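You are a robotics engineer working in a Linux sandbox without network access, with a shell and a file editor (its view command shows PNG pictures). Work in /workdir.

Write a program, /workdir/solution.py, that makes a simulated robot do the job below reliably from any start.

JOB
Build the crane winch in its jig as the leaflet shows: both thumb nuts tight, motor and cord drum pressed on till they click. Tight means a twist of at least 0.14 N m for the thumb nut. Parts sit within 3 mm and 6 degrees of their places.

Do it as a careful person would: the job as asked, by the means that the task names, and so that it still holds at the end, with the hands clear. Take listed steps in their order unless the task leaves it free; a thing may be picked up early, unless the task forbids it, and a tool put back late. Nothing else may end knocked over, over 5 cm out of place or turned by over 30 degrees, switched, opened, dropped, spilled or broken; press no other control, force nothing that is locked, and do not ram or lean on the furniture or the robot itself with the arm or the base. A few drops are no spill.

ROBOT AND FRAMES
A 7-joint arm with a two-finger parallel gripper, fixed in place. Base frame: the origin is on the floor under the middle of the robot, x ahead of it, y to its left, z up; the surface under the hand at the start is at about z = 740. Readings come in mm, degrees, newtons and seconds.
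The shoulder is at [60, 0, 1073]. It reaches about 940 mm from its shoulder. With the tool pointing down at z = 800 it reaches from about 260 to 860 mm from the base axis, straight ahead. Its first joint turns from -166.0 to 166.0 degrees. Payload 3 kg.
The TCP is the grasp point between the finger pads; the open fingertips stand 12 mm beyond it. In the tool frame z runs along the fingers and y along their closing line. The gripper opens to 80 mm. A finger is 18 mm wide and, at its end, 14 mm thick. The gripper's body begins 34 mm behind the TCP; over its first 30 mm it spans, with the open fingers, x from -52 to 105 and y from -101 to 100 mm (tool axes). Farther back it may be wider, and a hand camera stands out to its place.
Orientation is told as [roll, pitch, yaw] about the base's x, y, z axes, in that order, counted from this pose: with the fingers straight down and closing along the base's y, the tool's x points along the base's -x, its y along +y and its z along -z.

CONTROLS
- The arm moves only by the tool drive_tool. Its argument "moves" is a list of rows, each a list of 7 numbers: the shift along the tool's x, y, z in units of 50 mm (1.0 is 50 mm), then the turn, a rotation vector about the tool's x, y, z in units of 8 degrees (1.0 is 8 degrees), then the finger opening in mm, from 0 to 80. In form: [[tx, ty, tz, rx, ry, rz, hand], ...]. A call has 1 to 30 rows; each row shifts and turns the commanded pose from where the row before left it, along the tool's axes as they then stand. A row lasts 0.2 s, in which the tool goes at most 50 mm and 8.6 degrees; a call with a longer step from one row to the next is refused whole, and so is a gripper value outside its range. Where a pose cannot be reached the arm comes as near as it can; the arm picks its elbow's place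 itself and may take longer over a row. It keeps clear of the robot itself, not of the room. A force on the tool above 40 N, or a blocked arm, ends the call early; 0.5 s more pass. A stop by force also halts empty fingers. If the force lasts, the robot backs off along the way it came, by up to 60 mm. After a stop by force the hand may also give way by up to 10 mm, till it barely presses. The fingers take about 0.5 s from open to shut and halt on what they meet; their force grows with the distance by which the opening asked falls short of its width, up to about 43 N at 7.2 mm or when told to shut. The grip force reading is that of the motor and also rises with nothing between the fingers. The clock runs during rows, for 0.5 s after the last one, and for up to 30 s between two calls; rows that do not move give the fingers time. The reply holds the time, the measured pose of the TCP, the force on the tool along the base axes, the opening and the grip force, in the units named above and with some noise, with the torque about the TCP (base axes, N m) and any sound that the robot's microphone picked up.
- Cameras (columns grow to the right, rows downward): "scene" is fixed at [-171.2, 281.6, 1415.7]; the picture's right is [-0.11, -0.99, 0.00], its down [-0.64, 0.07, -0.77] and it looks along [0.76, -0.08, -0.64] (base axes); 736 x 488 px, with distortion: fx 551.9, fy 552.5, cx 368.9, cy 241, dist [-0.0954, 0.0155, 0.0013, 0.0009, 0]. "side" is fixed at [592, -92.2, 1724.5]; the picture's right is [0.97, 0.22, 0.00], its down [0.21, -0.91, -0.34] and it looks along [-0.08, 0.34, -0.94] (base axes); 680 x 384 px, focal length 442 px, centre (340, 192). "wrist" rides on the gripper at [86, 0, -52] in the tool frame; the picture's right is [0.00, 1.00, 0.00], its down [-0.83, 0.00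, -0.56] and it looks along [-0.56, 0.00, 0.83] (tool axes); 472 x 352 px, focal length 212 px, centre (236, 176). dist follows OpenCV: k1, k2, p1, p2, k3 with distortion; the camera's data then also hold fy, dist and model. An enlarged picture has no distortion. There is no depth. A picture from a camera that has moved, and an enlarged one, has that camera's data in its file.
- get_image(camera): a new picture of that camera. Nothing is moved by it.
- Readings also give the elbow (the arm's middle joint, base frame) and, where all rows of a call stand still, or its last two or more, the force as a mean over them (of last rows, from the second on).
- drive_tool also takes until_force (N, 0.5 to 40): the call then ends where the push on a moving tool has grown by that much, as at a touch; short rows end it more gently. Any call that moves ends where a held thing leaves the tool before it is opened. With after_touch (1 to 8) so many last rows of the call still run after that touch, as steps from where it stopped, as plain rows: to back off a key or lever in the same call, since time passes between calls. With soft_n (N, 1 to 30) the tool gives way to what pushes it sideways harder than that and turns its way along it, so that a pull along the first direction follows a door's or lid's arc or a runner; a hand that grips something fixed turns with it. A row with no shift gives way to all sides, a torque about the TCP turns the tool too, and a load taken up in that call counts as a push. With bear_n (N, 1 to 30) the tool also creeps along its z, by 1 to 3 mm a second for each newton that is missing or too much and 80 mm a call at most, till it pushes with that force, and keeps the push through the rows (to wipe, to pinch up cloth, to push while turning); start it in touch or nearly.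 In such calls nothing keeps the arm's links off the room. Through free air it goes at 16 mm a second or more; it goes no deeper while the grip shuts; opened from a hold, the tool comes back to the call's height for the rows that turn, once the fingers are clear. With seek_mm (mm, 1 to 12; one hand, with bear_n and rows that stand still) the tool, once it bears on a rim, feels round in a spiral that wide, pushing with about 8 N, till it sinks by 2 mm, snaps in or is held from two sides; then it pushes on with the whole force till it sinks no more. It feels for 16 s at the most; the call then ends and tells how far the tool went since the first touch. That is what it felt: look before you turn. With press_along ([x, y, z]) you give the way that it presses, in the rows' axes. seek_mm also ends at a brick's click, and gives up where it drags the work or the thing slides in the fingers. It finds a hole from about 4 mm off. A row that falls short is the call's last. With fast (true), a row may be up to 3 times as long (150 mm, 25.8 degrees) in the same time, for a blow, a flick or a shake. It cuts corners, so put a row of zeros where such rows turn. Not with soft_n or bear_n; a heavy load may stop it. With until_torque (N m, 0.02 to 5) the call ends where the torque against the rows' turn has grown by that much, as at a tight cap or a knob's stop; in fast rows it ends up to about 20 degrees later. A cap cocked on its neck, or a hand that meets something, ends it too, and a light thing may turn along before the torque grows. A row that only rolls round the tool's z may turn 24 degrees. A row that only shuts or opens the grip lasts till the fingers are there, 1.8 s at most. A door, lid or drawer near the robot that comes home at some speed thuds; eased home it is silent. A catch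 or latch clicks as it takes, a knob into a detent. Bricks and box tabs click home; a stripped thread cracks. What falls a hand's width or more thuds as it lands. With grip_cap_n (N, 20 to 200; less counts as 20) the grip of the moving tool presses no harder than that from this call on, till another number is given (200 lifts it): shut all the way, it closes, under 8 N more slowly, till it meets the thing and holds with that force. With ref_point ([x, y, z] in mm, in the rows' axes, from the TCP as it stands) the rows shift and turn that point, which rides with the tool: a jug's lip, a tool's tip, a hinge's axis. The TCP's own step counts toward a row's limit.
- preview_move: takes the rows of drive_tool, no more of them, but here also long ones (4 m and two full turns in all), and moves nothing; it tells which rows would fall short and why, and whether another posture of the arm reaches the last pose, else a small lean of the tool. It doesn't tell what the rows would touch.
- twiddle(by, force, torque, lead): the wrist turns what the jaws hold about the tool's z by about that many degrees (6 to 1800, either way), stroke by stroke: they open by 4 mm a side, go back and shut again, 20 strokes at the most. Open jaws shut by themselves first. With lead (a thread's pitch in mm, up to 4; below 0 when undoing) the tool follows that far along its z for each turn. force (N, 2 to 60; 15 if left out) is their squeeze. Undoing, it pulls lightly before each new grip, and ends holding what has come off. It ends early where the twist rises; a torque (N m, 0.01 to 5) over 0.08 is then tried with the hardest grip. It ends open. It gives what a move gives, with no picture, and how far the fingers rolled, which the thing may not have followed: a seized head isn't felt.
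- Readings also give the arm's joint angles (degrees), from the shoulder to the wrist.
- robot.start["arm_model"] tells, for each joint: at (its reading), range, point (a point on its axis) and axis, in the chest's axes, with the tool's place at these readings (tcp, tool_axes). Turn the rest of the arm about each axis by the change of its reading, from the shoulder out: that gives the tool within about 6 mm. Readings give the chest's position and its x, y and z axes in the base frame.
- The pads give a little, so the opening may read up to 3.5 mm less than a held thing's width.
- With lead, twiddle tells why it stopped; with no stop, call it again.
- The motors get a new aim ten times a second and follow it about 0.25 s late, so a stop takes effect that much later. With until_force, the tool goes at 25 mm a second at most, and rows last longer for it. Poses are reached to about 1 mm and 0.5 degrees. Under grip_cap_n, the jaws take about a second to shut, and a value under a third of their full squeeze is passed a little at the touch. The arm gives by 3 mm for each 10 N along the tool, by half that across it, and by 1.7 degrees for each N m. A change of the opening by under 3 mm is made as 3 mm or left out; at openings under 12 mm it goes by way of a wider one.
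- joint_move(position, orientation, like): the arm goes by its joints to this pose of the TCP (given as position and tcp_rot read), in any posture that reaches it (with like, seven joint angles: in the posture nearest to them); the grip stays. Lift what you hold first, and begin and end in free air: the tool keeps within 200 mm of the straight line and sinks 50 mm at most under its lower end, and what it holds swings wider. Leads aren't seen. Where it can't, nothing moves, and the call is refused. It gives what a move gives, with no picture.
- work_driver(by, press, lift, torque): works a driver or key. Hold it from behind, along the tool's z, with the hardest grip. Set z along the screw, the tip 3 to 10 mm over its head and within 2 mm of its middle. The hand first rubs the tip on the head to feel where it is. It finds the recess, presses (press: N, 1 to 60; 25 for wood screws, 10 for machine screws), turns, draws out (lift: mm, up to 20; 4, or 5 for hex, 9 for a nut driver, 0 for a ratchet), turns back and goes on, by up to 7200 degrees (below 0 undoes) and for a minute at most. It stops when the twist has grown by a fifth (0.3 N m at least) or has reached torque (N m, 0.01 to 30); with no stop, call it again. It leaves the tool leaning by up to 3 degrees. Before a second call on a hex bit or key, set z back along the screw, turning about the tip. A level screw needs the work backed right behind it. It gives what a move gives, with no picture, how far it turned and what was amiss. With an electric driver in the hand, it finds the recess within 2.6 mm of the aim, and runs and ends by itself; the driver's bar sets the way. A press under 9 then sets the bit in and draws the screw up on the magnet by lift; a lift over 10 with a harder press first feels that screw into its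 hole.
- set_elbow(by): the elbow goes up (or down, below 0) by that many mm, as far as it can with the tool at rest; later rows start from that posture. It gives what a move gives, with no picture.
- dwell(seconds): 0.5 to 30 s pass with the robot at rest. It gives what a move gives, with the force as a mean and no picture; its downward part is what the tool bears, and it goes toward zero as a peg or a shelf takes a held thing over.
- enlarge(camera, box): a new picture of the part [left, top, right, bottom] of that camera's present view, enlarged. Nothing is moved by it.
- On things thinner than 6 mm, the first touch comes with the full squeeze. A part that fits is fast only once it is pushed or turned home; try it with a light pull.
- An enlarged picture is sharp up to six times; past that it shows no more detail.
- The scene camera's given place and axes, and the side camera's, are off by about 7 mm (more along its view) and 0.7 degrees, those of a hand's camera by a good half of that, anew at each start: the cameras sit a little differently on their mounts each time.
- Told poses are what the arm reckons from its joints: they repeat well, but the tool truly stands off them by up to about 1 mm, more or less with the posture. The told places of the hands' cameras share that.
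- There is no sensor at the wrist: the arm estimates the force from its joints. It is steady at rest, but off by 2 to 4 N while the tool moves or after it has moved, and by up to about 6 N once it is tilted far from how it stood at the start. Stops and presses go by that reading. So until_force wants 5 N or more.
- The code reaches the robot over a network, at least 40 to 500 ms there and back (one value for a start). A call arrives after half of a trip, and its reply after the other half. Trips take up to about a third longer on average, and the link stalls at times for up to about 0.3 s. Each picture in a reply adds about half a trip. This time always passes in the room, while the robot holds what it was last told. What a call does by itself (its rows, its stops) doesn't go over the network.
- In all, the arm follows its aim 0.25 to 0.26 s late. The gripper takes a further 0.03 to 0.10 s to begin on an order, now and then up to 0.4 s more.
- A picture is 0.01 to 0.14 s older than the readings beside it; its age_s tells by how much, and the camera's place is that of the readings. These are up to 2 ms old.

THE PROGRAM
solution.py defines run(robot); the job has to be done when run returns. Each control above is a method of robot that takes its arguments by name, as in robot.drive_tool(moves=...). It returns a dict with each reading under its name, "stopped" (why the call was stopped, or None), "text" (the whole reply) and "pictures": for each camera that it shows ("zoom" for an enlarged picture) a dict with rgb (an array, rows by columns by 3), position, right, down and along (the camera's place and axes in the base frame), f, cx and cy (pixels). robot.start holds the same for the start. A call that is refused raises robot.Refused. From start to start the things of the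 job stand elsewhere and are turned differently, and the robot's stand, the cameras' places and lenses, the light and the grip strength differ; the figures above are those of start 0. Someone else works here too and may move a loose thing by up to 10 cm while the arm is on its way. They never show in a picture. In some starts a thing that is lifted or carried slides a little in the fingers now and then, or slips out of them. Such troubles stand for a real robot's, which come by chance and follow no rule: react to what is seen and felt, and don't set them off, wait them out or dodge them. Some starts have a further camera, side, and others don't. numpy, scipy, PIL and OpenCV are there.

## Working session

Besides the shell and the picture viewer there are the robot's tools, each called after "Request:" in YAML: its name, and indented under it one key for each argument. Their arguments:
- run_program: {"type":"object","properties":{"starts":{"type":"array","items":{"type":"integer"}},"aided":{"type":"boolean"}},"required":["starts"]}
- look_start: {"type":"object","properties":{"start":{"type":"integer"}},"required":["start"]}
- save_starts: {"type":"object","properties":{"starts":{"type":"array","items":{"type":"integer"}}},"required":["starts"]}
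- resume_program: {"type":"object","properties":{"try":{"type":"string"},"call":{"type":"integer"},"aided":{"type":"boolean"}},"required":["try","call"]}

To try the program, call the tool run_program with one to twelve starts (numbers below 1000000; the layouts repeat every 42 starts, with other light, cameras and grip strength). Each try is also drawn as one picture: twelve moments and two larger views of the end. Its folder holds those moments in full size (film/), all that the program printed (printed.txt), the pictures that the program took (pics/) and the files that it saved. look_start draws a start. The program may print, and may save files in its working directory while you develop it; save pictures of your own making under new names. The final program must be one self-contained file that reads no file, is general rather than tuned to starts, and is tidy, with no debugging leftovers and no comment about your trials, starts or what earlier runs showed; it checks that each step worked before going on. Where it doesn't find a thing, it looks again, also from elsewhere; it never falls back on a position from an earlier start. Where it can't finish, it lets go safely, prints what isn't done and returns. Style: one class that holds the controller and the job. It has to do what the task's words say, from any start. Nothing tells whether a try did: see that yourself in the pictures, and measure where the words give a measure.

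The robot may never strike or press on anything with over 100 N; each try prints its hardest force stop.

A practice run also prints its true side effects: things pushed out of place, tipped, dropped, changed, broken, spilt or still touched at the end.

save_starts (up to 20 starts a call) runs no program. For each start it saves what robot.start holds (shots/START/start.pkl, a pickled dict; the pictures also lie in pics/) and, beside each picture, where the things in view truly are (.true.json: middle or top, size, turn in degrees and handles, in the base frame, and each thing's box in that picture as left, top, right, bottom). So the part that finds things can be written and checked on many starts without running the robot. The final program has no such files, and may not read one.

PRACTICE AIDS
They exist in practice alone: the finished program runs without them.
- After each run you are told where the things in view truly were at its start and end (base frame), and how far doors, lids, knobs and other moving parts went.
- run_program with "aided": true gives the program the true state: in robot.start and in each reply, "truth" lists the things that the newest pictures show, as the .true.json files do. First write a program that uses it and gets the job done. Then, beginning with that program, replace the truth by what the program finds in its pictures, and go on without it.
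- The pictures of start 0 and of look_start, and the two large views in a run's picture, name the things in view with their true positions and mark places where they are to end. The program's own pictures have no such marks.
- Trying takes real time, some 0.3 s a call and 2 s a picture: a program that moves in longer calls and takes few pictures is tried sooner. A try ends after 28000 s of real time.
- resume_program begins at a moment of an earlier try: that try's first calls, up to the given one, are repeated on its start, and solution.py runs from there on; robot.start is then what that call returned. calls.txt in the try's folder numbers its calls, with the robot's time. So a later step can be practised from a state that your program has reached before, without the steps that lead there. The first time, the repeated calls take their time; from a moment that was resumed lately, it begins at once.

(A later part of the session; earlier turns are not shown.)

```bash
cd /workdir && cat src/e_survey.py
```

```text
    # ------------------------------------------------------------------ finding things

    def overview(self, x, y=-215, yaw=90):
        """A wide picture from high over the near side of the mat."""
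        view = self.floor @ frame(x, y, 270, yaw) @ lean(8)
        while self.strain(view) > 1 and y < -100:
            y += 20
            view = self.floor @ frame(x, y, 270, yaw) @ lean(8)
        self.travel(view)
        return self.picture()

    def find_jig(self):
        """Finds the mat in the scene picture, then the jig on it; the jig gives the floor's frame."""
        scene = self.develop(self.robot.start["pictures"]["scene"])._replace(width=None)
        rows, columns = np.nonzero(self.mat_in(self.chart(scene, self.labels(scene), self.floor, 10, 300)))
        middle = frame(10 * columns.mean() - 1500, 10 * rows.mean() - 1500) if len(rows) else frame(600)
        for aside in (0, 25, -25, 50, -50, 80, -80):
            heading = self.azimuth(middle) + aside
            self.floor = frame(*SHOULDER[:2], TABLE, heading) @ frame(570, yaw=-90)
            picture = self.overview(0, -190)
            for _, pose in self.spots("jig", picture):
                if abs(wrap(yaw_of(pose) - yaw_of(self.floor))) > 90:
                    pose = pose @ frame(yaw=180)
                motion, support = self.fit([(SHAPES["jig"], pose)], [picture], (6, 6, 0, 0, 0, 3), pose)
                if support > 0.5:
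                    self.floor = self.pose["jig"] = motion @ pose
                    return
        raise RuntimeError("the jig was not found")

    def find_leaflet(self, pictures):
        """Finds the line at which the leaflet stands on the mat, and notes its leaning face."""
        charts = [self.chart(picture, self.labels(picture), self.floor) for picture in pictures]
        mat = np.any([self.mat_in(chart) for chart in charts], axis=0)
        paper = np.any([chart == list(COLOURS).index("grey") for chart in charts], axis=0) & ~mat
        rows, columns = np.nonzero(mat[:-3] & paper[3:])
        x, y = 2.0 * columns - 500, 2.0 * rows - 497
        lines = product(np.linspace(-0.4, 0.4, 81), range(70, 290, 2))
        slope, start = max(lines, key=lambda line: (np.abs(y - line[0] * x - line[1]) < 3).sum())
        x = np.arange(-400, 400, 10)
        behind = np.clip((slope * x + start + 520) / 2, 0, 499).astype(int)
        x = x[~cv2.erode(np.uint8(mat), np.ones((5, 9)))[behind, (x + 500) // 2].astype(bool)]
        face = [(a, slope * a + start + z * LEAFLET_SLOPE, z) for a in x for z in range(0, 280, 10)]
        self.leaflet = apply(self.floor, np.reshape(face, (-1, 3)))

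    def take_stock(self, pictures):
        """Notes the rough places of the loose things that the pictures show, and returns their names."""
        seen = []
        for name in LOOKS:
            if name in ("jig", self.held, *self.built):
                continue
            blanked = [n for n in self.pose if n in ("jig", "tray", *self.on_tray, *self.built) and name != "tray"]
            spots = sorted((s for p in pictures for s in self.spots(name, p, blanked)), key=lambda s: -s[0])
            if name == NUTS[1] and NUTS[0] in seen:
                spots = [s for s in spots if norm(s[1][:2, 3] - self.pose[NUTS[0]][:2, 3]) > 18]
            if spots and spots[0][0] > 1.4:
                self.note(name, spots[0][1])
                seen.append(name)
        return seen

    def note(self, name, pose):
        if name == "tray" and abs(wrap(yaw_of(pose) - yaw_of(self.floor))) > 90:
            pose = pose @ frame(yaw=180)
        self.pose[name] = pose
        if name == "tray":
            self.pose.update({part: pose @ TRAY_SLOTS[part] for part in self.on_tray})

    def calibrate(self):
        """Feels the jig's height, then works out from views of it how the camera sits on its mount."""
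        self.opening = 20
        self.travel(self.floor @ frame(0, 0, 45, 90))
        self.drive(self.floor @ frame(0, 0, 28, 90), step=6)
        if not self.touch(self.floor @ frame(0, 0, 12, 90), step=1):
            raise RuntimeError("the jig was not felt where it was seen")
        level = self.hand[2, 3] - 22
        self.opening = 80
        self.drive(raised(self.aim, 40), rest=0)
        sights = []
        for yaw, pitch in ((0, 15), (45, 0), (90, 10), (135, 0), (180, 15)):
            self.travel(self.floor @ frame(yaw=yaw) @ frame(10 + 2 * pitch, 0, 115) @ lean(pitch))
            picture = self.picture(self.points_of("jig"))
            motion, support = self.fit([(SHAPES["jig"], self.floor)], [picture], (6, 6, 5, 0.6, 0.6, 1), self.floor)
            if support > 0.5:
                sights.append((picture.camera, motion @ self.floor))
        if len(sights) < 3:
            raise RuntimeError("the jig could not be measured")
        marks = np.array(list(product((-80, 80), (-80, 80), (10,))))

        def misses(v):
            jig = frame(v[6], v[7], level, v[8])
            gaps = [apply(camera @ twist(v) @ inv(camera) @ seen, marks) - apply(jig, marks) for camera, seen in sights]
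            return np.r_[np.ravel(gaps), v[:3] / 10, v[3:6]]

        v = least_squares(misses, np.r_[np.zeros(6), self.floor[:2, 3], yaw_of(self.floor)], loss="soft_l1").x
        self.mount_error = twist(v)
        self.floor = self.pose["jig"] = frame(v[6], v[7], level, v[8])

    def survey(self):
        self.find_jig()
        pictures = [self.overview(x) for x in (-170, 190)]
        self.find_leaflet(pictures)
        self.calibrate()
        self.find_leaflet(pictures)
        self.take_stock(pictures)

    def search(self, name):
        """Looks for a thing by its colour, first about its noted place. Tells whether it was seen."""
        wanted = "tray" if name in self.on_tray else name
        views = [(-170, -215), (190, -215), (0, -215), (-280, -120), (280, -120), (0, -330)]
        if wanted in self.pose:
            views.insert(0, apply(inv(self.floor), self.pose[wanted][:3, 3])[:2] - (0, 110))
        self.opening = 80
        return any(wanted in self.take_stock([self.overview(x, min(y, -100))]) for x, y in views)

    # ------------------------------------------------------------------ finding a part in any attitude

    def look_at(self, points, pitch, shunned=()):
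        """A picture of the points, with about that pitch and with a yaw well away from the shunned ones."""
        self.unwind()
        options = []
        for yaw, leaning in product(range(0, 360, 20), (0, 15, 30, 40)):
            hand = frame(*points.mean(0), yaw) @ lean(leaning) @ frame(*-apply(MOUNT, (0, 0, 250)))
            alike = sum(max(100 - abs(wrap(yaw - other)), 0) / 10 for other in shunned)
            options.append((abs(leaning - pitch) / 8 + alike, hand, 80))
        cost, *choice = self.cheapest(options, 25)
        if cost < 100:
            self.opening = 80
            self.travel(choice[0])
        return self.picture(points)

    @staticmethod
    def shrunk(picture, point, grain):
        """The picture with so many pixels to the mm at that point; teeth and ribs melt into plain rims."""
        k = min(grain * norm(picture.camera[:3, 3] - point) / picture.f, 1)
        image = cv2.resize(cv2.GaussianBlur(picture.image, (0, 0), 0.7 / k), None, fx=k, fy=k)
        return picture._replace(f=picture.f * k, centre=(picture.centre + 0.5) * k - 0.5, image=image)

    def clues(self, name, picture):
        """Maps of what speaks for a lost part: the edges that no known thing explains, and its colour."""
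        maps = np.array(self.edge_maps(picture.image))
        uv, normal, _, _ = self.edges(picture, self.scenery(self.pose, shapes=TOOTHLESS), [], np.eye(4))
        for at, along, way in zip(uv, normal[:, ::-1] * (3, -3), octant(normal)):
            for k in (way - 1, way, way + 1):
                cv2.line(maps[k % 8], np.int32(np.rint(at + along)), np.int32(np.rint(at - along)), 0.15, 2)
        colour = np.float32(self.labels(picture) == list(COLOURS).index(PAINT.get(name, "grey")))
        return [cv2.GaussianBlur(m, (0, 0), 1.2) - 0.25 for m in maps] + [0.3 * (colour - cv2.blur(colour, (70, 70)))]

    def streaks(self, picture):
        """The map of what speaks for a lost shaft: the thin pale streaks that no known thing explains."""
        rise = cv2.morphologyEx(picture.image[..., 2], cv2.MORPH_TOPHAT, np.ones((8, 8)))
        known = self.scenery(self.pose, ["case"], TOOTHLESS)
        for at in self.edges(picture, known, self.scenery(["case"]), np.eye(4))[0]:
            cv2.circle(rise, np.int32(np.rint(at)), 3, 9, -1)
        return [0.87 * rise ** 2 / (rise ** 2 + 300)]

    def probes(self, name, picture, pose, others):
        """Where a part at this pose bears on the maps: the map, the pixel from the part's middle, and the weight."""
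        middle = self.project(picture, apply(pose, [MIDDLES[name]]))
        if name not in SHAFTS:
            uv, normal, _, _ = self.edges(picture, [(TOOTHLESS[name], pose)], others, pose)
            uv, count = uv - middle, len(uv)
            return np.r_[octant(normal), [8] * count], np.r_[uv, 0.7 * uv], np.ones(2 * count) / (count + 15)
        half, eye = MIDDLES[name][2], picture.camera[:3, 3]
        along = np.r_[np.arange(1 - half, half), np.outer((-1, 1), np.arange(2, 14) + half).ravel()]
        points = apply(raised(pose, 1), np.outer(along + half, (0, 0, 1)))
        for shape, at in others:
            seen = ~hidden(shape, apply(inv(at), eye), apply(inv(at), points), -0.3)
            along, points = along[seen], points[seen]
        inside = np.abs(along) < half
        return 0 * along, self.project(picture, points) - middle, np.where(inside, 1, -half / 16) / (inside.sum() + 8)

    def match(self, name, views, poses, shifts, others=()):
        """Moves each pose by the shift that suits the clues best. Returns (score, pose), the best first."""
        found = []
        for pose in poses:
            places = apply(pose, MIDDLES[name]) + shifts
            sunk = shifts[:, 2] + apply(pose, CLOUDS[name])[:, 2].min() < self.floor[2, 3] - 3
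            scores = 0.0075 * pose[2, 2] * (name not in REVERSIBLE) - 1.0 * sunk
            for picture, maps in views:
                layer, uv, weight = self.probes(name, picture, pose, others)
                at = np.rint(np.clip(self.project(picture, places), 0, picture.image.shape[1::-1]) + 200).astype(int)
                pixels, back = np.unique(at @ (1, maps.shape[2]), return_inverse=True)
                probes = (np.c_[layer, np.rint(uv[:, ::-1])] @ maps.strides // maps.itemsize).astype(int)
                scores += (maps.take(pixels[:, None] + probes, mode="clip") @ weight)[back] / len(views)
            found.append((scores.max(), frame(*shifts[scores.argmax()]) @ pose))
        twins = [apply(self.pose[other], MIDDLES[name]) for other in self.pose if SHAPES[other] == SHAPES[name]]
        taken = np.vstack([self.leaflet, *twins])[:, :2]
        free = [f for f in found if norm(taken - apply(f[1], MIDDLES[name])[:2], axis=1).min(initial=99) > 7]
        return sorted(free, key=lambda f: -f[0]) or [(-1.0, poses[0])]

    def recognise(self, name, pictures, point, reach, height):
        """Tries a part in all attitudes in a block about the point; where it has a height, refines the best."""
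        grain, centred = 0.75 if name in PLATES else 1.5, frame(*-MIDDLES[name])
        views = [(p, np.pad(self.streaks(p) if name in SHAFTS else self.clues(name, p), ((0,), (200,), (200,))))
                 for p in (self.shrunk(picture, point, grain) for picture in pictures)]
        found = self.match(name, views, [frame(*point) @ attitude @ centred for attitude in attitudes(name)],
                           grid(reach, height, 2 / grain))
        others = self.scenery(self.near(point), shapes=TOOTHLESS)
        for count, tries, angle in ((20, 0, 0), (8, 12, 4), (4, 12, 2)) if height else ():
            turns = [np.zeros(3), *self.random.normal(0, angle * grain, (tries, 3))]
            poses = [pose @ inv(centred) @ twist([0, 0, 0, *turn]) @ centred
                     for _, pose in found[:count] for turn in turns]
            found = self.match(name, views, poses, grid(4 - angle / 2, 6 - angle, 1 / grain), others)
        return found

    def dot_seen(self, picture, motor):
        """Above zero where the motor's red dot is seen in its place, below zero where it is missing there."""
        dot = apply(motor, [MOTOR_DOT])
        ray = picture.camera[:3, 3] - dot[0]
        dot_colour, bare_colour = (np.log(cv2.getRectSubPix(picture.image, (5, 5), tuple(uv)).mean((0, 1)) + 4)
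                                   for uv in self.project(picture, np.r_[dot, dot - 8 * motor[:3, 2]]))
        return max(-motor[:3, 1] @ ray / norm(ray) - 0.15, 0) * ((dot_colour - bare_colour) @ (1, -1, 0) - 0.25)

    def inspect(self, name, point, again=2):
        """Views a spot from three sides, anew if the part lies aside. Returns how clearly it is seen, and its pose."""
        size, points = np.ptp(CLOUDS[name], axis=0).max(), self.obstacles()
        around = points[norm(points[:, :2] - point[:2], axis=1) < 35, 2]
        height = min(around.max(initial=self.floor[2, 3]) - self.floor[2, 3] + min(size, 40), 84) / 2
        point = np.r_[point[:2], self.floor[2, 3] + height]
        pictures, yaws = [], []
        for _ in range(3):
            pictures.append(self.look_at(point + grid(1, 1, 1) * (size / 2 + 10, size / 2 + 10, height), 0, yaws))
            yaws.append(yaw_of(self.hand))
        score, pose = self.recognise(name, pictures, point, 16, height)[0]
        if name not in SHAFTS:
            pictures = [self.shrunk(picture, point, 2.2) for picture in pictures]
            motion, support = self.fit([(TOOTHLESS[name], pose)], pictures, np.repeat((0.7, 90 / size), 3),
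                                       pose @ frame(*MIDDLES[name]), self.scenery(self.near(point)))
            score, pose = score + support / 2, motion @ pose
        middle = apply(pose, MIDDLES[name])
        if again and score > 0.4 and norm((middle - point)[:2]) > 12:
            return self.inspect(name, middle, again - 1)
        if name == "motor":
            pose = max(pose, pose @ frame(yaw=180), key=lambda motor: sum(self.dot_seen(p, motor) for p in pictures))
        tilt, heading = tilt_of(pose), frame(yaw=np.degrees(np.arctan2(pose[1, 2], pose[0, 2])))
        spin = frame(yaw=yaw_of(inv(heading @ lean(tilt)) @ pose) * (name in KEYED))
        if name in REVERSIBLE and tilt > 90:
            tilt, heading = 180 - tilt, heading @ frame(yaw=180)
        if abs(wrap(4 * tilt)) / 4 < max((280 if name in SHAFTS else 150) / size, 1.5):
            tilt = 90 * round(tilt / 90)
        return score, frame(*middle) @ heading @ lean(tilt) @ spin @ frame(*-MIDDLES[name])

    def comb(self, name):
        """Combs the mat for a part that may lie in any attitude, beginning where it was last."""
        self.astray.add(name)
        self.on_tray = [part for part in self.on_tray if part != name]
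        last = apply(self.pose.pop(name, self.floor), MIDDLES[name])
        cells = [apply(self.floor, (x, y, 15)) for x in range(-325, 326, 130) for y in (-200, -70, 60, 170)]
        cells = [np.r_[last[:2], cells[0][2]], *sorted(cells, key=lambda cell: norm(cell - last))]
        reach = 60 + 0.4 * np.ptp(CLOUDS[name], axis=0).max()
        least = 0.05 if name in PLATES else 0.45 if name in SHAFTS else 0.17
        best, inspected = self.inspect(name, last), [last]
        for count, (pitch, cell) in enumerate(product((30, 15), cells)):
            if best[0] > max(0.54 - 0.02 * count, 0.44) or (best[0] > 0.44 and norm(best[1][:2, 3] - last[:2]) < 5):
                break
            picture = self.look_at(cell + grid(reach, 0, reach), pitch, [yaw_of(self.hand)] * (pitch < 30))
            guesses, allowed = self.recognise(name, [picture], cell, 68, 0), len(inspected) + 2
            for score, pose in guesses[:40]:
                point = apply(pose, MIDDLES[name])
                fresh = all(norm((point - other)[:2]) > 12 for other in inspected)
                likely = score > least and norm((point - SHOULDER)[:2]) > 200
                if fresh and likely and best[0] < 0.54 and len(inspected) < allowed:
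                    best = max(best, self.inspect(name, point), key=lambda found: found[0])
                    inspected.append(point)
        if best[0] < 0.36:
            raise LookupError(f"the {name} was not found")
        self.pose[name] = best[1]
        if name != "case" and self.entered(name, best[1]):
            self.pose[name] = raised(self.seat(name), best[1][2, 3] - self.seat(name)[2, 3])
```

```bash
cd /workdir && cat src/f_handle.py
```

```text
    # ------------------------------------------------------------------ choosing a grip

    def seat(self, name):
        return self.pose["jig" if name == "case" else "case"] @ SEATS[name][0]

    def cheapest(self, options, comfort, name=None):
        """Of the options (cost, hand, opening, ...) the one that costs least with strain and crowding added."""
        wrist = self.wrist(self.hand)
        options = [(cost + self.strain(hand) + self.strain(raised(hand, 40)) / 2 + abs(self.wrist(hand) - wrist) / 300,
                    hand, *more) for cost, hand, *more in options]
        best, points = (np.inf,), self.obstacles(name)
        for cost, hand, opening, *more in sorted(options, key=lambda option: option[0]):
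            if cost >= best[0]:
                break
            gap = self.clearance(hand, opening, points)
            cost += (max(comfort - gap, 0) / 4) ** 2 + 100 * max(min(comfort / 3, 1.5) - gap, 0)
            if cost < best[0] and not self.blocked(hand, opening, name):
                best = (cost, hand, opening, *more)
        return best

    def choose_seating(self, name, in_hand, width):
        """The cost and the part's pose for the best way to seat a part that is held so."""
        seat, options = self.seat(name), []
        if tilt_of(in_hand) < (70 if name in SLENDER else 42):
            for yaw in (0,) if name in KEYED else ANY_YAW:
                pose = seat if name in KEYED else seat @ frame(yaw=yaw + yaw_of(in_hand))
                options.append((0.5 * np.cos(np.radians(yaw)) ** 2, pose @ inv(in_hand), width + 6, pose))
        best = self.cheapest(options, 5, name)
        return best[0], best[-1]

    @staticmethod
    def righting(name, in_hand):
        """The pitched hand that stands a held part on a table at the origin, as upright as there is room for."""
        load = apply(in_hand, CLOUDS[name])
        for pitch in np.linspace(np.clip(np.degrees(np.arctan2(-in_hand[0, 2], in_hand[2, 2])), -45, 66), 0, 30):
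            lowest = apply(lean(pitch), np.r_[load, [(-9, 0, -12), (9, 0, -12)]])[:, 2].min()
            if apply(lean(pitch), CORNERS)[:, 2].min() > lowest + 3:
                break
        return frame(*-apply(lean(pitch), load).mean(0)[:2], -lowest) @ lean(pitch)

    def upright_grips(self, name):
        """Grips for a part that stands upright, as (cost, the part's pose, the hand's pose, width)."""
        for grip in GRIPS[name]:
            for yaw, pitch in product(grip.yaws, (0, 10, -10, 20, 30, 40)):
                hold = frame(grip.x, 0, grip.z + 9 * abs(np.sin(np.radians(pitch))), yaw) @ lean(pitch) @ frame(z=12)
                cost = grip.cost + 1.5 * bool(pitch) + (pitch / 20) ** 2
                yield cost, self.pose[name], self.pose[name] @ hold, grip.width

    @staticmethod
    def reaching(depth, pitch):
        """The pitched hand whose pads take the origin and reach so far below it."""
        slope = np.sin(np.radians(pitch))
        return frame(z=9 * abs(slope) * (1 - abs(slope)) - depth) @ lean(pitch) @ frame(-9 * slope, 0, 12)

    def tumbled_grips(self, name):
        """The same as upright_grips, for a part in any attitude."""
        ends = [self.pose[name]] + [self.pose[name] @ frame(*2 * MIDDLES[name]) @ lean(180)] * (name in REVERSIBLE)
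        for pose, grip in product(ends, TUMBLED_GRIPS[name]):
            for point in (pose @ frame(grip.x, 0, grip.z, yaw) for yaw in grip.yaws):
                slant, roll = np.degrees(np.arctan2(point[2, 0], point[2, 2])), abs(point[2, 1])
                pitches = {*PITCH_RANGE, -12, 0, 15, 30, np.clip(-slant, *PITCH_RANGE)} if roll < 0.35 else ()
                for pitch, depth in product(pitches, (12, 8, 5.5, 3, 1.7)):
                    hand = point @ lean(slant) @ self.reaching(depth, pitch)
                    if not self.blocked(hand, grip.width + 5, name, 5):
                        cost = 16 + grip.cost - depth / 2 + 20 * roll + (pitch / 30) ** 2 + ((pitch + slant) / 40) ** 2
                        yield cost, pose, hand, grip.width

    def choose_grip(self, name):
        """The hand's pose, its opening and the width held, for the best grip on a resting part."""
        kinds = [(self.upright_grips, 0, (16, 9))] * int(tilt_of(self.pose[name]) < 1)
        for grips, lift, plays in kinds + [(self.tumbled_grips, 2.5, (12, 5))]:
            options, seatings = [], {}
            for cost, pose, hand, width in grips(name):
                in_hand = inv(hand) @ pose
                if distance(PALM, apply(in_hand, CLOUDS[name])) < 3:
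                    continue
                key = (width, *np.round(in_hand[:3, 0 if name in KEYED else 2:], 1).ravel())
                if key not in seatings:
                    left = tilt_of(self.righting(name, in_hand) @ in_hand)
                    via_table = 60 + left / 2 + 20 * (left > 3 and name in SHAFTS) if lift else np.inf
                    seatings[key] = min(self.choose_seating(name, in_hand, width)[0], via_table)
                options += [(cost + seatings[key] + extra, raised(hand, lift), width + play, width, hand, pose)
                            for extra, play in enumerate(plays)]
            cost, *choice = self.cheapest(options, 10, name)
            if cost < (250 if lift else 100):
                _, opening, width, hand, self.pose[name] = choice
                return hand, opening, width
        self.fish_out(name)
        raise RuntimeError(f"the {name} lies where it cannot be gripped well")

    def fish_out(self, name):
        """Takes hold of a part however it comes, so that it can be set down in the open."""
        middle, options = apply(self.pose[name], MIDDLES[name]), []
        for yaw, pitch, aside in product(ANY_YAW, (*PITCH_RANGE, 0, 25), np.linspace(-21, 21, 61)):
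            for depth in (7, 3, 1.7):
                hand = frame(*middle, yaw_of(self.floor) + yaw) @ frame(aside) @ self.reaching(depth, pitch)
                cloud = apply(inv(hand), self.points_of(name))
                across = cloud[(np.abs(cloud[:, 0]) < 9) & (cloud[:, 2] > -12), 1]
                share = len(across) / len(cloud)
                if share < 0.25 or np.ptp(across) > 70 or distance(PALM, cloud) < 3:
                    break
                hand, opening = hand @ frame(y=(across.min() + across.max()) / 2), np.ptp(across) + 5
                if not self.blocked(hand, opening, name, opening):
                    cost = opening / 4 + abs(aside) / 2 - 2 * depth - 30 * share + (pitch / 12) ** 2
                    options.append((cost, raised(hand, 2.5), opening))
                    break
        cost, *choice = self.cheapest(options, 1.8, name)
        if cost < 70:
            hand, self.opening = choice
            self.travel(raised(hand, 40))
            self.drive(raised(hand, 15), step=8)
            self.settle(hand[:3, 3], np.zeros(3), 0.4)
            self.touch(raised(self.aim, -17.5), force=8, step=3)
            if self.hand[2, 3] < hand[2, 3]:
                self.set_fingers(0)
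            if 1.5 < self.width and self.opening == 0:
                self.take(name, inv(self.hand) @ self.pose[name])

    # ------------------------------------------------------------------ picking up and putting down

    def locate(self, name, slack):
        """Measures an upright thing that rests within some mm of its noted place."""
        if name in self.on_tray and slack > 2:
            group, pose = ["tray", *self.on_tray], self.pose["tray"]
            picture = self.picture(self.points_of("tray"))
            motion, support = self.fit(self.scenery(group), [picture], (slack, slack, 0.7, 0, 0, slack / 2), pose)
            if support < 0.3:
                raise RuntimeError("the tray is not where it was")
            self.note("tray", motion @ pose)
        if name in self.on_tray or name in self.astray:
            slack = 1
        pose, fits = self.pose[name], []
        picture = self.picture(self.points_of(name))
        others = self.scenery(["tray", *self.on_tray] if name in self.on_tray else self.built, but=[name])
        for turn in (0, 180) if name in PLATES and slack > 2 else (0,):
            start = pose @ frame(yaw=turn)
            spread = (slack, slack, 0.4 if name in SHAFTS else 1, 0, 0, 2 * slack if name in KEYED else 5)
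            motion, support = self.fit([(SHAPES[name], start)], [picture], spread, start, others)
            fits.append((support, motion @ start))
        support, pose = max(fits, key=lambda f: f[0])
        if support > 0.3:
            self.pose[name] = pose
        elif name not in self.astray:
            raise RuntimeError(f"the {name} is not where it was")

    def approach(self, name):
        """Brings the open hand over a part and measures it there. Returns the hand's pose and the width to hold."""
        for count in range(4):
            grasp, self.opening, width = self.choose_grip(name)
            above = raised(grasp, self.points_of(name)[:, 2].max() + 40 - grasp[2, 3])
            if count and (np.abs(untwist(inv(above) @ self.hand)) < 12).all():
                break
            self.travel(above)
            if tilt_of(self.pose[name]) > 1:
                break
            self.locate(name, 5)
        return grasp, width

    def pick(self, name):
        """Closes the fingers on a part where it rests."""
        grasp, width = self.approach(name)
        hold = inv(self.pose[name]) @ grasp
        self.drive(raised(grasp, 20), step=15, rest=0)
        self.touch(grasp, force=10, step=5)
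        if self.hand[2, 3] > grasp[2, 3] + 2.5:
            raise RuntimeError(f"the fingers met something beside the {name}")
        if tilt_of(self.pose[name]) < 1:
            self.locate(name, 1)
        self.settle((self.pose[name] @ hold)[:3, 3], np.zeros(3), 0.9)
        self.set_fingers(0)
        if not max(width - 4, 1.5) < self.width < width + 4:
            raise RuntimeError(f"the fingers missed the {name}")
        centring = frame(y=-(inv(self.hand) @ self.pose[name] @ hold)[1, 3])
        self.take(name, centring @ inv(self.hand) @ self.pose[name])

    def take(self, name, in_hand):
        self.held, self.grip_width, self.clicked = name, self.width, False
        self.taken = self.in_hand = in_hand
        self.on_tray = [part for part in self.on_tray if part != name]
        self.astray.add(name)

    def holds(self):
        return self.width > self.grip_width - 2.2

    def check_hold(self, picture):
        """Measures how the part lies in the fingers."""
        best, taken = 0.0, self.taken
        for poor, handicap, sunk, spread in HOLDS:
            if best < poor:
                pose = picture.hand @ taken @ frame(z=-sunk)
                pivot = picture.hand @ taken @ frame(*inv(taken)[:3, 3], -yaw_of(taken))
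                motion, support = self.fit([(SHAPES[self.held], pose)], [picture], spread, pivot)
                if support > max(best + handicap, 0.35):
                    best, self.in_hand = support - handicap, inv(picture.hand) @ motion @ pose
                    self.taken = self.in_hand if handicap else taken

    def withdraw(self):
        """Lets go, and takes the hand up and away."""
        if self.held:
            self.pose[self.held], self.held = self.hand @ self.in_hand, None
        if self.opening == 0:
            self.set_fingers(self.width + 9)
        self.drive(raised(self.aim, 45), step=15)

    def put_down(self):
        """Sets the held part down on a free spot of the mat, as upright as the hand can turn it."""
        points, options = self.obstacles(), []
        room = np.ptp(CLOUDS[self.held], axis=0).max() / 2 + 50
        spots = [apply(self.floor, (x, y, 0)) for x in range(-280, 281, 35) for y in range(-150, 71, 30)]
        spots.sort(key=lambda spot: max(room - norm((points - spot)[:, :2], axis=1).min(), 0)
                   + abs(norm((spot - SHOULDER)[:2]) - 520) / 15 + norm(spot - self.hand[:3, 3]) / 30)
        upright = raised(self.righting(self.held, self.in_hand), 3)
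        for (rank, spot), yaw in product(enumerate(spots[:4]), ANY_YAW):
            hand = frame(*spot, yaw) @ upright
            gap = distance(SHAPES[self.held], apply(inv(hand @ self.in_hand), points))
            options.append((rank / 3 + max(30 - gap, 0), hand, self.width + 9))
        cost, *choice = self.cheapest(options, 15)
        if cost == np.inf:
            return False
        self.drive(raised(self.aim, 25), step=8, rest=0)
        return self.travel(raised(choice[0], 25)) and self.touch(raised(choice[0], -15), step=2)
```

```bash
cd /workdir && cat src/g_seat.py src/h_job.py src/z_run.py
```

```text
    # ------------------------------------------------------------------ setting in place

    def sight(self, name):
        """Measures both the held part and what takes it."""
        base = [part for part in ("case", "bridge") if part in self.built] or ["jig"]
        mouth = raised(self.seat(name), SEATS[name][1] - 8)[:3, 3]
        wide = self.picture(self.points_of(base[0]))
        near = self.picture(np.vstack([apply(self.hand @ self.in_hand, CLOUDS[name]), mouth]))
        self.check_hold(near)
        held = (SHAPES[name], near.hand @ self.in_hand)
        others = [held, *self.scenery(self.built, but=base)]
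        # The bridge in the hand hides nearly all of the case.
        spread = np.array([0.8, 0.8, 0.6, 0.1, 0.1, 0.5]) / (3 if name == "bridge" else 1)
        motion, support = self.fit(self.scenery(base), [near, wide], spread, self.pose[base[0]], others)
        if support > 0.3:
            for part in self.built or base:
                self.pose[part] = motion @ self.pose[part]
        return near

    def axle_lean(self, name, picture):
        """How far the top of the shaft that takes this part stands aside of its foot."""
        axle = AXLES[name]
        foot, top = self.seat(axle), (0, 0, SHAPES[axle][-1].z1)
        others = [(SHAPES[name], picture.hand @ self.in_hand), *self.scenery(self.built, but=[axle])]
        motion, support = self.fit([(SHAPES[axle], foot)], [picture], (0.15, 0.15, 0, 1, 1, 0), foot, others)
        return (apply(motion @ foot, top) - apply(foot, top))[:2] * (support > 0.5)

    def gap(self, name):
        """How far the held part is above its seat."""
        return (inv(self.seat(name)) @ self.hand @ self.in_hand)[2, 3]

    def feel_about(self):
        """Presses the held part on what stops it and feels round for the hole."""
        down = [float(v) for v in -self.hand[2, :3] * TOOL_AXES[:3]]
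        self.run_rows([self.row(np.zeros(6))] * 3, self.aim, bear_n=9, seek_mm=2.5, press_along=down)
        self.aim = self.hand

    def entered(self, name, pose):
        """Tells whether a part at this pose is in its hole or on its pin."""
        off = inv(self.seat(name)) @ pose
        return (norm(apply(off, MIDDLES[name])[:2] - MIDDLES[name][:2]) < 2.5 and -4 < off[2, 3] < SEATS[name][1] - 1.3
                and tilt_of(off) < (2 if name in PLATES else 10) and (name not in KEYED or abs(yaw_of(off)) < 6))

    def lower(self, name, aside):
        """Lowers the held part by touch, first where it stands, then toward its seat. Tells whether it went in."""
        _, entry, rest = SEATS[name]
        if self.gap(name) > entry - 4:
            self.touch(raised(self.aim, entry - 5 - self.gap(name)), step=1.2)
        if self.gap(name) > entry - 2.5 and name not in NUTS:
            return False
        home = frame(*-aside, -self.gap(name) - 4) @ self.aim
        for force in (6, 9, 12):
            self.touch(raised(home, self.aim[2, 3] - home[2, 3] - 2), home, force=force, step=2.5)
            if self.gap(name) < rest:
                break
        else:
            self.feel_about()
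        # A nut that has begun to take its thread would lift the whole case with it.
        inside = self.gap(name) < (entry - 1.3 if name in NUTS else rest)
        return inside and (name not in PRESSED or self.press_home(name))

    def press_home(self, name):
        """Presses the held part down. Tells whether it has clicked."""
        for force in (15, 22, 30):
            if not self.clicked:
                self.touch(raised(self.aim, -self.gap(name) - 14), force=force, step=1.5)
        return self.clicked

    def insert(self, name):
        """Takes the held part to its seat; where it catches on a rim, lifts it and tries a little aside."""
        if self.entered(name, self.pose[name]) and self.lower(name, np.zeros(2)):
            return
        self.drive(raised(self.aim, 25), step=5)
        cost, pose = self.choose_seating(name, raised(self.in_hand, -1.5), self.grip_width)
        if cost > 100:
            raise RuntimeError(f"the {name} has to be gripped anew")
        entry, turn = SEATS[name][1], inv(self.seat(name)) @ pose

        def over(height, aside=(0, 0)):
            return frame(*aside, height) @ self.seat(name) @ turn @ inv(self.in_hand)

        if not self.travel(over(entry + (38 if name in AXLES else 12))):
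            raise RuntimeError(f"the {name} was held up on its way")
        picture = self.sight(name)
        lean_aside = self.axle_lean(name, picture) if name in AXLES and name != "bridge" else np.zeros(2)
        for peck in PECKS:
            aside = lean_aside + apply(frame(yaw=yaw_of(self.aim)), (*peck, 0))[:2]
            if self.gap(name) < entry + 2:
                self.drive(raised(self.aim, entry + 6 - self.gap(name)), step=4, rest=0)
            self.drive(over(entry + 2.5, aside), step=6)
            self.sight(name)
            if norm(untwist(inv(over(0)) @ self.aim)[3:]) > 1 or not entry + 1 < self.gap(name) < entry + 5:
                self.drive(over(entry + 7, aside), over(entry + 2.5, aside), step=3)
            self.settle((frame(*aside) @ self.seat(name))[:3, 3], self.in_hand[:3, 3], 0.25)
            if self.lower(name, aside):
                return
        raise RuntimeError(f"the {name} does not go in")

    def check_seat(self, name):
        """Makes sure by a look that a part that was let go sits in its place."""
        pose, seat = self.pose[name], self.seat(name)
        pose[2, 3] = seat[2, 3]
        spread = (0.7, 0.7, 1.5, 0.7, 0.7, 0.7 if name in KEYED else 5)
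        picture = self.picture(self.points_of(name))
        motion, support = self.fit([(SHAPES[name], pose)], [picture], spread, pose, self.scenery(self.built))
        pose = motion @ pose
        if support < 0.3 or norm(pose[:3, 3] - seat[:3, 3]) > 3 or tilt_of(pose) > 5:
            raise RuntimeError(f"the {name} is not seen in its place")
        self.pose[name] = seat if name == "bridge" else pose

    # ------------------------------------------------------------------ the thumb nuts

    def roll(self, angle, step=23):
        """Rows that turn the hand clockwise, seen from above, and then rest."""
        count = int(np.ceil(abs(angle) / step))
        return [self.row(np.array([0, 0, 0, 0, 0, -angle / count]))] * count + [self.row(np.zeros(6))]

    def run_down(self, axis, strokes):
        """Spins a nut down its stud with a light grip on its top, so that the fingers pass over the socket."""
        start = axis @ frame(z=23.5, yaw=self.wrist(axis) + STROKE / 2)
        self.opening = 28
        self.travel(raised(start, 15))
        self.drive(start, step=5)
        self.settle(start[:3, 3], np.zeros(3), 0.6)
        for _ in range(strokes):
            start, rows = self.aim, []
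            for self.opening, angle in ((16, STROKE), (28, -STROKE)):
                rows += [self.row(np.zeros(6))] + self.roll(angle)
            if not self.run_rows(rows, start) or self.width < 24:
                return

    def nip_up(self, axis):
        """Turns a nut on with the hardest grip, in short strokes beside the socket. Tells whether it is tight."""
        start = min((axis @ frame(z=19, yaw=yaw + 15) for yaw in (0, 180)), key=lambda hand: abs(self.wrist(hand)))
        self.drive(raised(start, 4.5), start, step=5)
        stops = 0
        for torque in TWISTS:
            self.drive(start)
            self.set_fingers(0)
            if self.width < 16:
                raise RuntimeError("a thumb nut is not on its stud")
            stops += not self.run_rows(self.roll(30, 5), self.aim @ frame(yaw=-30), until_torque=torque)
            self.set_fingers(28)
            if stops == 2:
                return True
        return False

    def tighten(self, name):
        """Screws down a nut that sits on its stud, till it is tight."""
        axis = self.seat(name)
        axis[:2, 3] = self.pose[name][:2, 3]
        strokes = round((self.pose[name][2, 3] - axis[2, 3]) / PITCH * 360 / STROKE)
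        for strokes in (strokes, 3, 3, 6, 6):
            self.run_down(axis, strokes)
            if self.nip_up(axis):
                self.pose[name] = axis
                return self.withdraw()
        raise RuntimeError(f"the {name} does not get tight")

    # ------------------------------------------------------------------ the job

    def free_hand(self):
        """Sets down what the fingers still hold and withdraws. Tells whether that left a shaft standing."""
        name, standing = self.held, False
        if name and self.holds():
            with suppress(RuntimeError):
                standing = self.put_down() and name in SHAFTS and tilt_of(self.hand @ self.in_hand) < 4
        self.withdraw()
        if standing:
            self.pose[name] = frame(*self.pose[name][:2, 3], self.floor[2, 3])
        return standing

    def mount(self, name):
        """Does one step of the leaflet. After a mishap it looks for the part and goes on from where that is."""
        placed = name in self.pose
        for mishaps in range(10):
            self.unwind()
            if not placed and (name in self.astray or mishaps > 2 or not self.search(name)):
                self.comb(name)
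            entered = name in self.astray and self.entered(name, self.pose[name])
            if entered and name not in NUTS and self.pose[name][2, 3] < self.seat(name)[2, 3] + 1.8:
                return
            try:
                if not (entered and name in NUTS):
                    self.pick(name)
                    self.insert(name)
                    self.withdraw()
                if name in NUTS:
                    self.tighten(name)
                return self.check_seat(name)
            except RuntimeError as mishap:
                print(f"Trying again: {mishap}.")
                placed = self.free_hand()
        raise LookupError(f"no way was found to mount the {name}")

    def build(self):
        try:
            self.survey()
            for name in SEATS:
                self.mount(name)
                self.built.append(name)
            print("The winch is built.")
        except (LookupError, RuntimeError, self.robot.Refused) as trouble:
            print(f"Stopped: {trouble}. Not done: {', '.join(name for name in SEATS if name not in self.built)}.")
        self.free_hand()



def run(robot):
    WinchBuilder(robot).build()
```

```bash
cd /workdir && cat dev/mk.sh dev/whole.py dev/quick.py dev/x.py; cat dev/sum.sh dev/lv.sh dev/rv.py; ls; ls dev; ls runs 2>/dev/null | tail -30
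```

```text
#!/bin/bash
# usage: mk.sh exp.py  -> solution.py = sources + hooks + experiment ; mk.sh final -> sources only
cd /workdir
if [ "$1" = final ]; then cat src/[a-z]_*.py > solution.py; else cat src/[a-y]_*.py dev/hooks.py $1 > solution.py; fi
python -m pyflakes solution.py 2>/dev/null | grep -v 'redefinition\|imported but' ; python -m py_compile solution.py
def run(robot):
    make(robot).build()
def run(robot):
    quick_nuts()
    make(robot).build()
def run(robot):
    quick_nuts()
    lab_drops(robot, [SHAFTS])
    for k in list(SEATS)[4:]: del SEATS[k]
    make(robot).build()
#!/bin/bash
# one-paragraph summary per run folder
for d in /workdir/runs/$1*/; do echo "== $(basename $d): $(tail -1 $d/calls.txt | cut -c1-14) | $(cat $d/printed.txt | cut -c1-150 | tail -1)"
python - $d <<'PY'
import sys,re
out=[];pecks=0;cur='';last=''
for l in open(sys.argv[1]+'log.txt'):
    l=l.strip()
    if l.startswith('#'):
        last=l.split()[0]
        if "'until_force': 6.0" in l and 'n' in l: pecks+=1
        if 'seek_mm' in l: out.append(f'seek({cur}){last}')
        if 'stopped' in l and 'as much as was asked' not in l and 'until_force' not in l and 'until_torque' not in l: out.append(f'STOP{last}:'+l[l.index('stopped'):][:70])
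        if 'out of reach' in l: out.append(f'reach{last}')
        m=re.search(r' g ([\d.]+)',l)
        if cur=='case' and m and float(m[1])>10 and not any(o.startswith('grip') for o in out): out.append('grip'+m[1])
    if l.startswith('>> mount'): cur=l[9:]
    if l.startswith('>> insert'): pecks=0
    if l.startswith('<< insert') and pecks>2: out.append(f'{l[3:]} x{pecks}')
    if l.startswith(('>> search','>> put_down','>> comb')): out.append(l[3:]+last)
    if l.startswith(('NIP','FOUND')): out.append(l)
    if l.startswith('PRINT Try'): out.append(l[20:]+last)
    if l.startswith('HEARD') and not(cur in('motor','drum') and 'snap' in l): out.append(l+last)
print("   ","; ".join(out).replace("stopped in row","row").replace("the held thing left the tool; the commanded pose is","LEFT")[:int(sys.argv[2]) if len(sys.argv)>2 else 900])
PY
done
#!/bin/bash
# lv.sh RUN_startN 'from-regex' 'to-regex' [max lines] [width]: compact log range
cat /workdir/runs/$1/log.txt | sed 's/, /,/g; s/drive //; s/ T [-0-9.]* w/ w/; s/ j3\/7 [-0-9.]* [-0-9.]*//; s/out of reach,approached as far as the arm can/OOR/; s/: the force on the tool changed.*//; s/until_force/uf/; s/stopped in row/STOP/' | uniq | sed -n "/$2/,/$3/p" | cut -c1-${5:-150} | head -${4:-60}
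# rv.py RUN:N ... -> raw pictures (top) of recognise calls
import sys,pickle,cv2,numpy as np,glob
rows=[]
for a in sys.argv[1:]:
    run,n=a.split(':'); d=pickle.load(open(f'/workdir/runs/{run}/r{int(n):03d}.pkl','rb'))
    ims=[cv2.imdecode(p[3],1)[::-1,::-1,::-1] for p in d['pictures']]
    ov=cv2.imread(f'/workdir/runs/{run}/r{int(n):03d}.jpg')[:,:472]
    rows.append(np.hstack(([ov]+ims+[0*ov]*3)[:4]))
m=np.vstack(rows); cv2.imwrite('/workdir/dev/m1.png',cv2.resize(m,None,fx=.8,fy=.8,interpolation=cv2.INTER_AREA))
__pycache__
dev
pics
runs
shots
solution.py
src
src_ctx4
src_ctx6
start0
P1.pkl
P2.pkl
P3.pkl
P4.pkl
base0.py
base1.py
camu.py
col.py
drops.py
ed.py
f1.py
f2.py
f3.py
f4.py
finder.py
fitd.py
geo.py
hooks.py
lg.sh
lv.sh
m1.png
m2.png
mk.sh
models_dev.py
mont.py
off.py
pk.py
qs.py
quick.py
recs.py
rect.py
rv.py
sh.py
sh1.py
sh2.py
sh3.py
slide.py
sum.sh
t1.py
t2.py
t3.py
t4.py
t5.py
t6.py
tr.py
whole.py
x.py
031_start53
031_start6
031_start9
032_start1
032_start10
032_start12
032_start13
032_start2
032_start5
032_start7
032_start8
033_start14
033_start2
033_start3
033_start47
033_start50
033_start58
034_start7
035_start0
035_start1
035_start10
035_start12
035_start13
035_start16
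035_start17
035_start4
035_start5
035_start6
035_start7
035_start9
```

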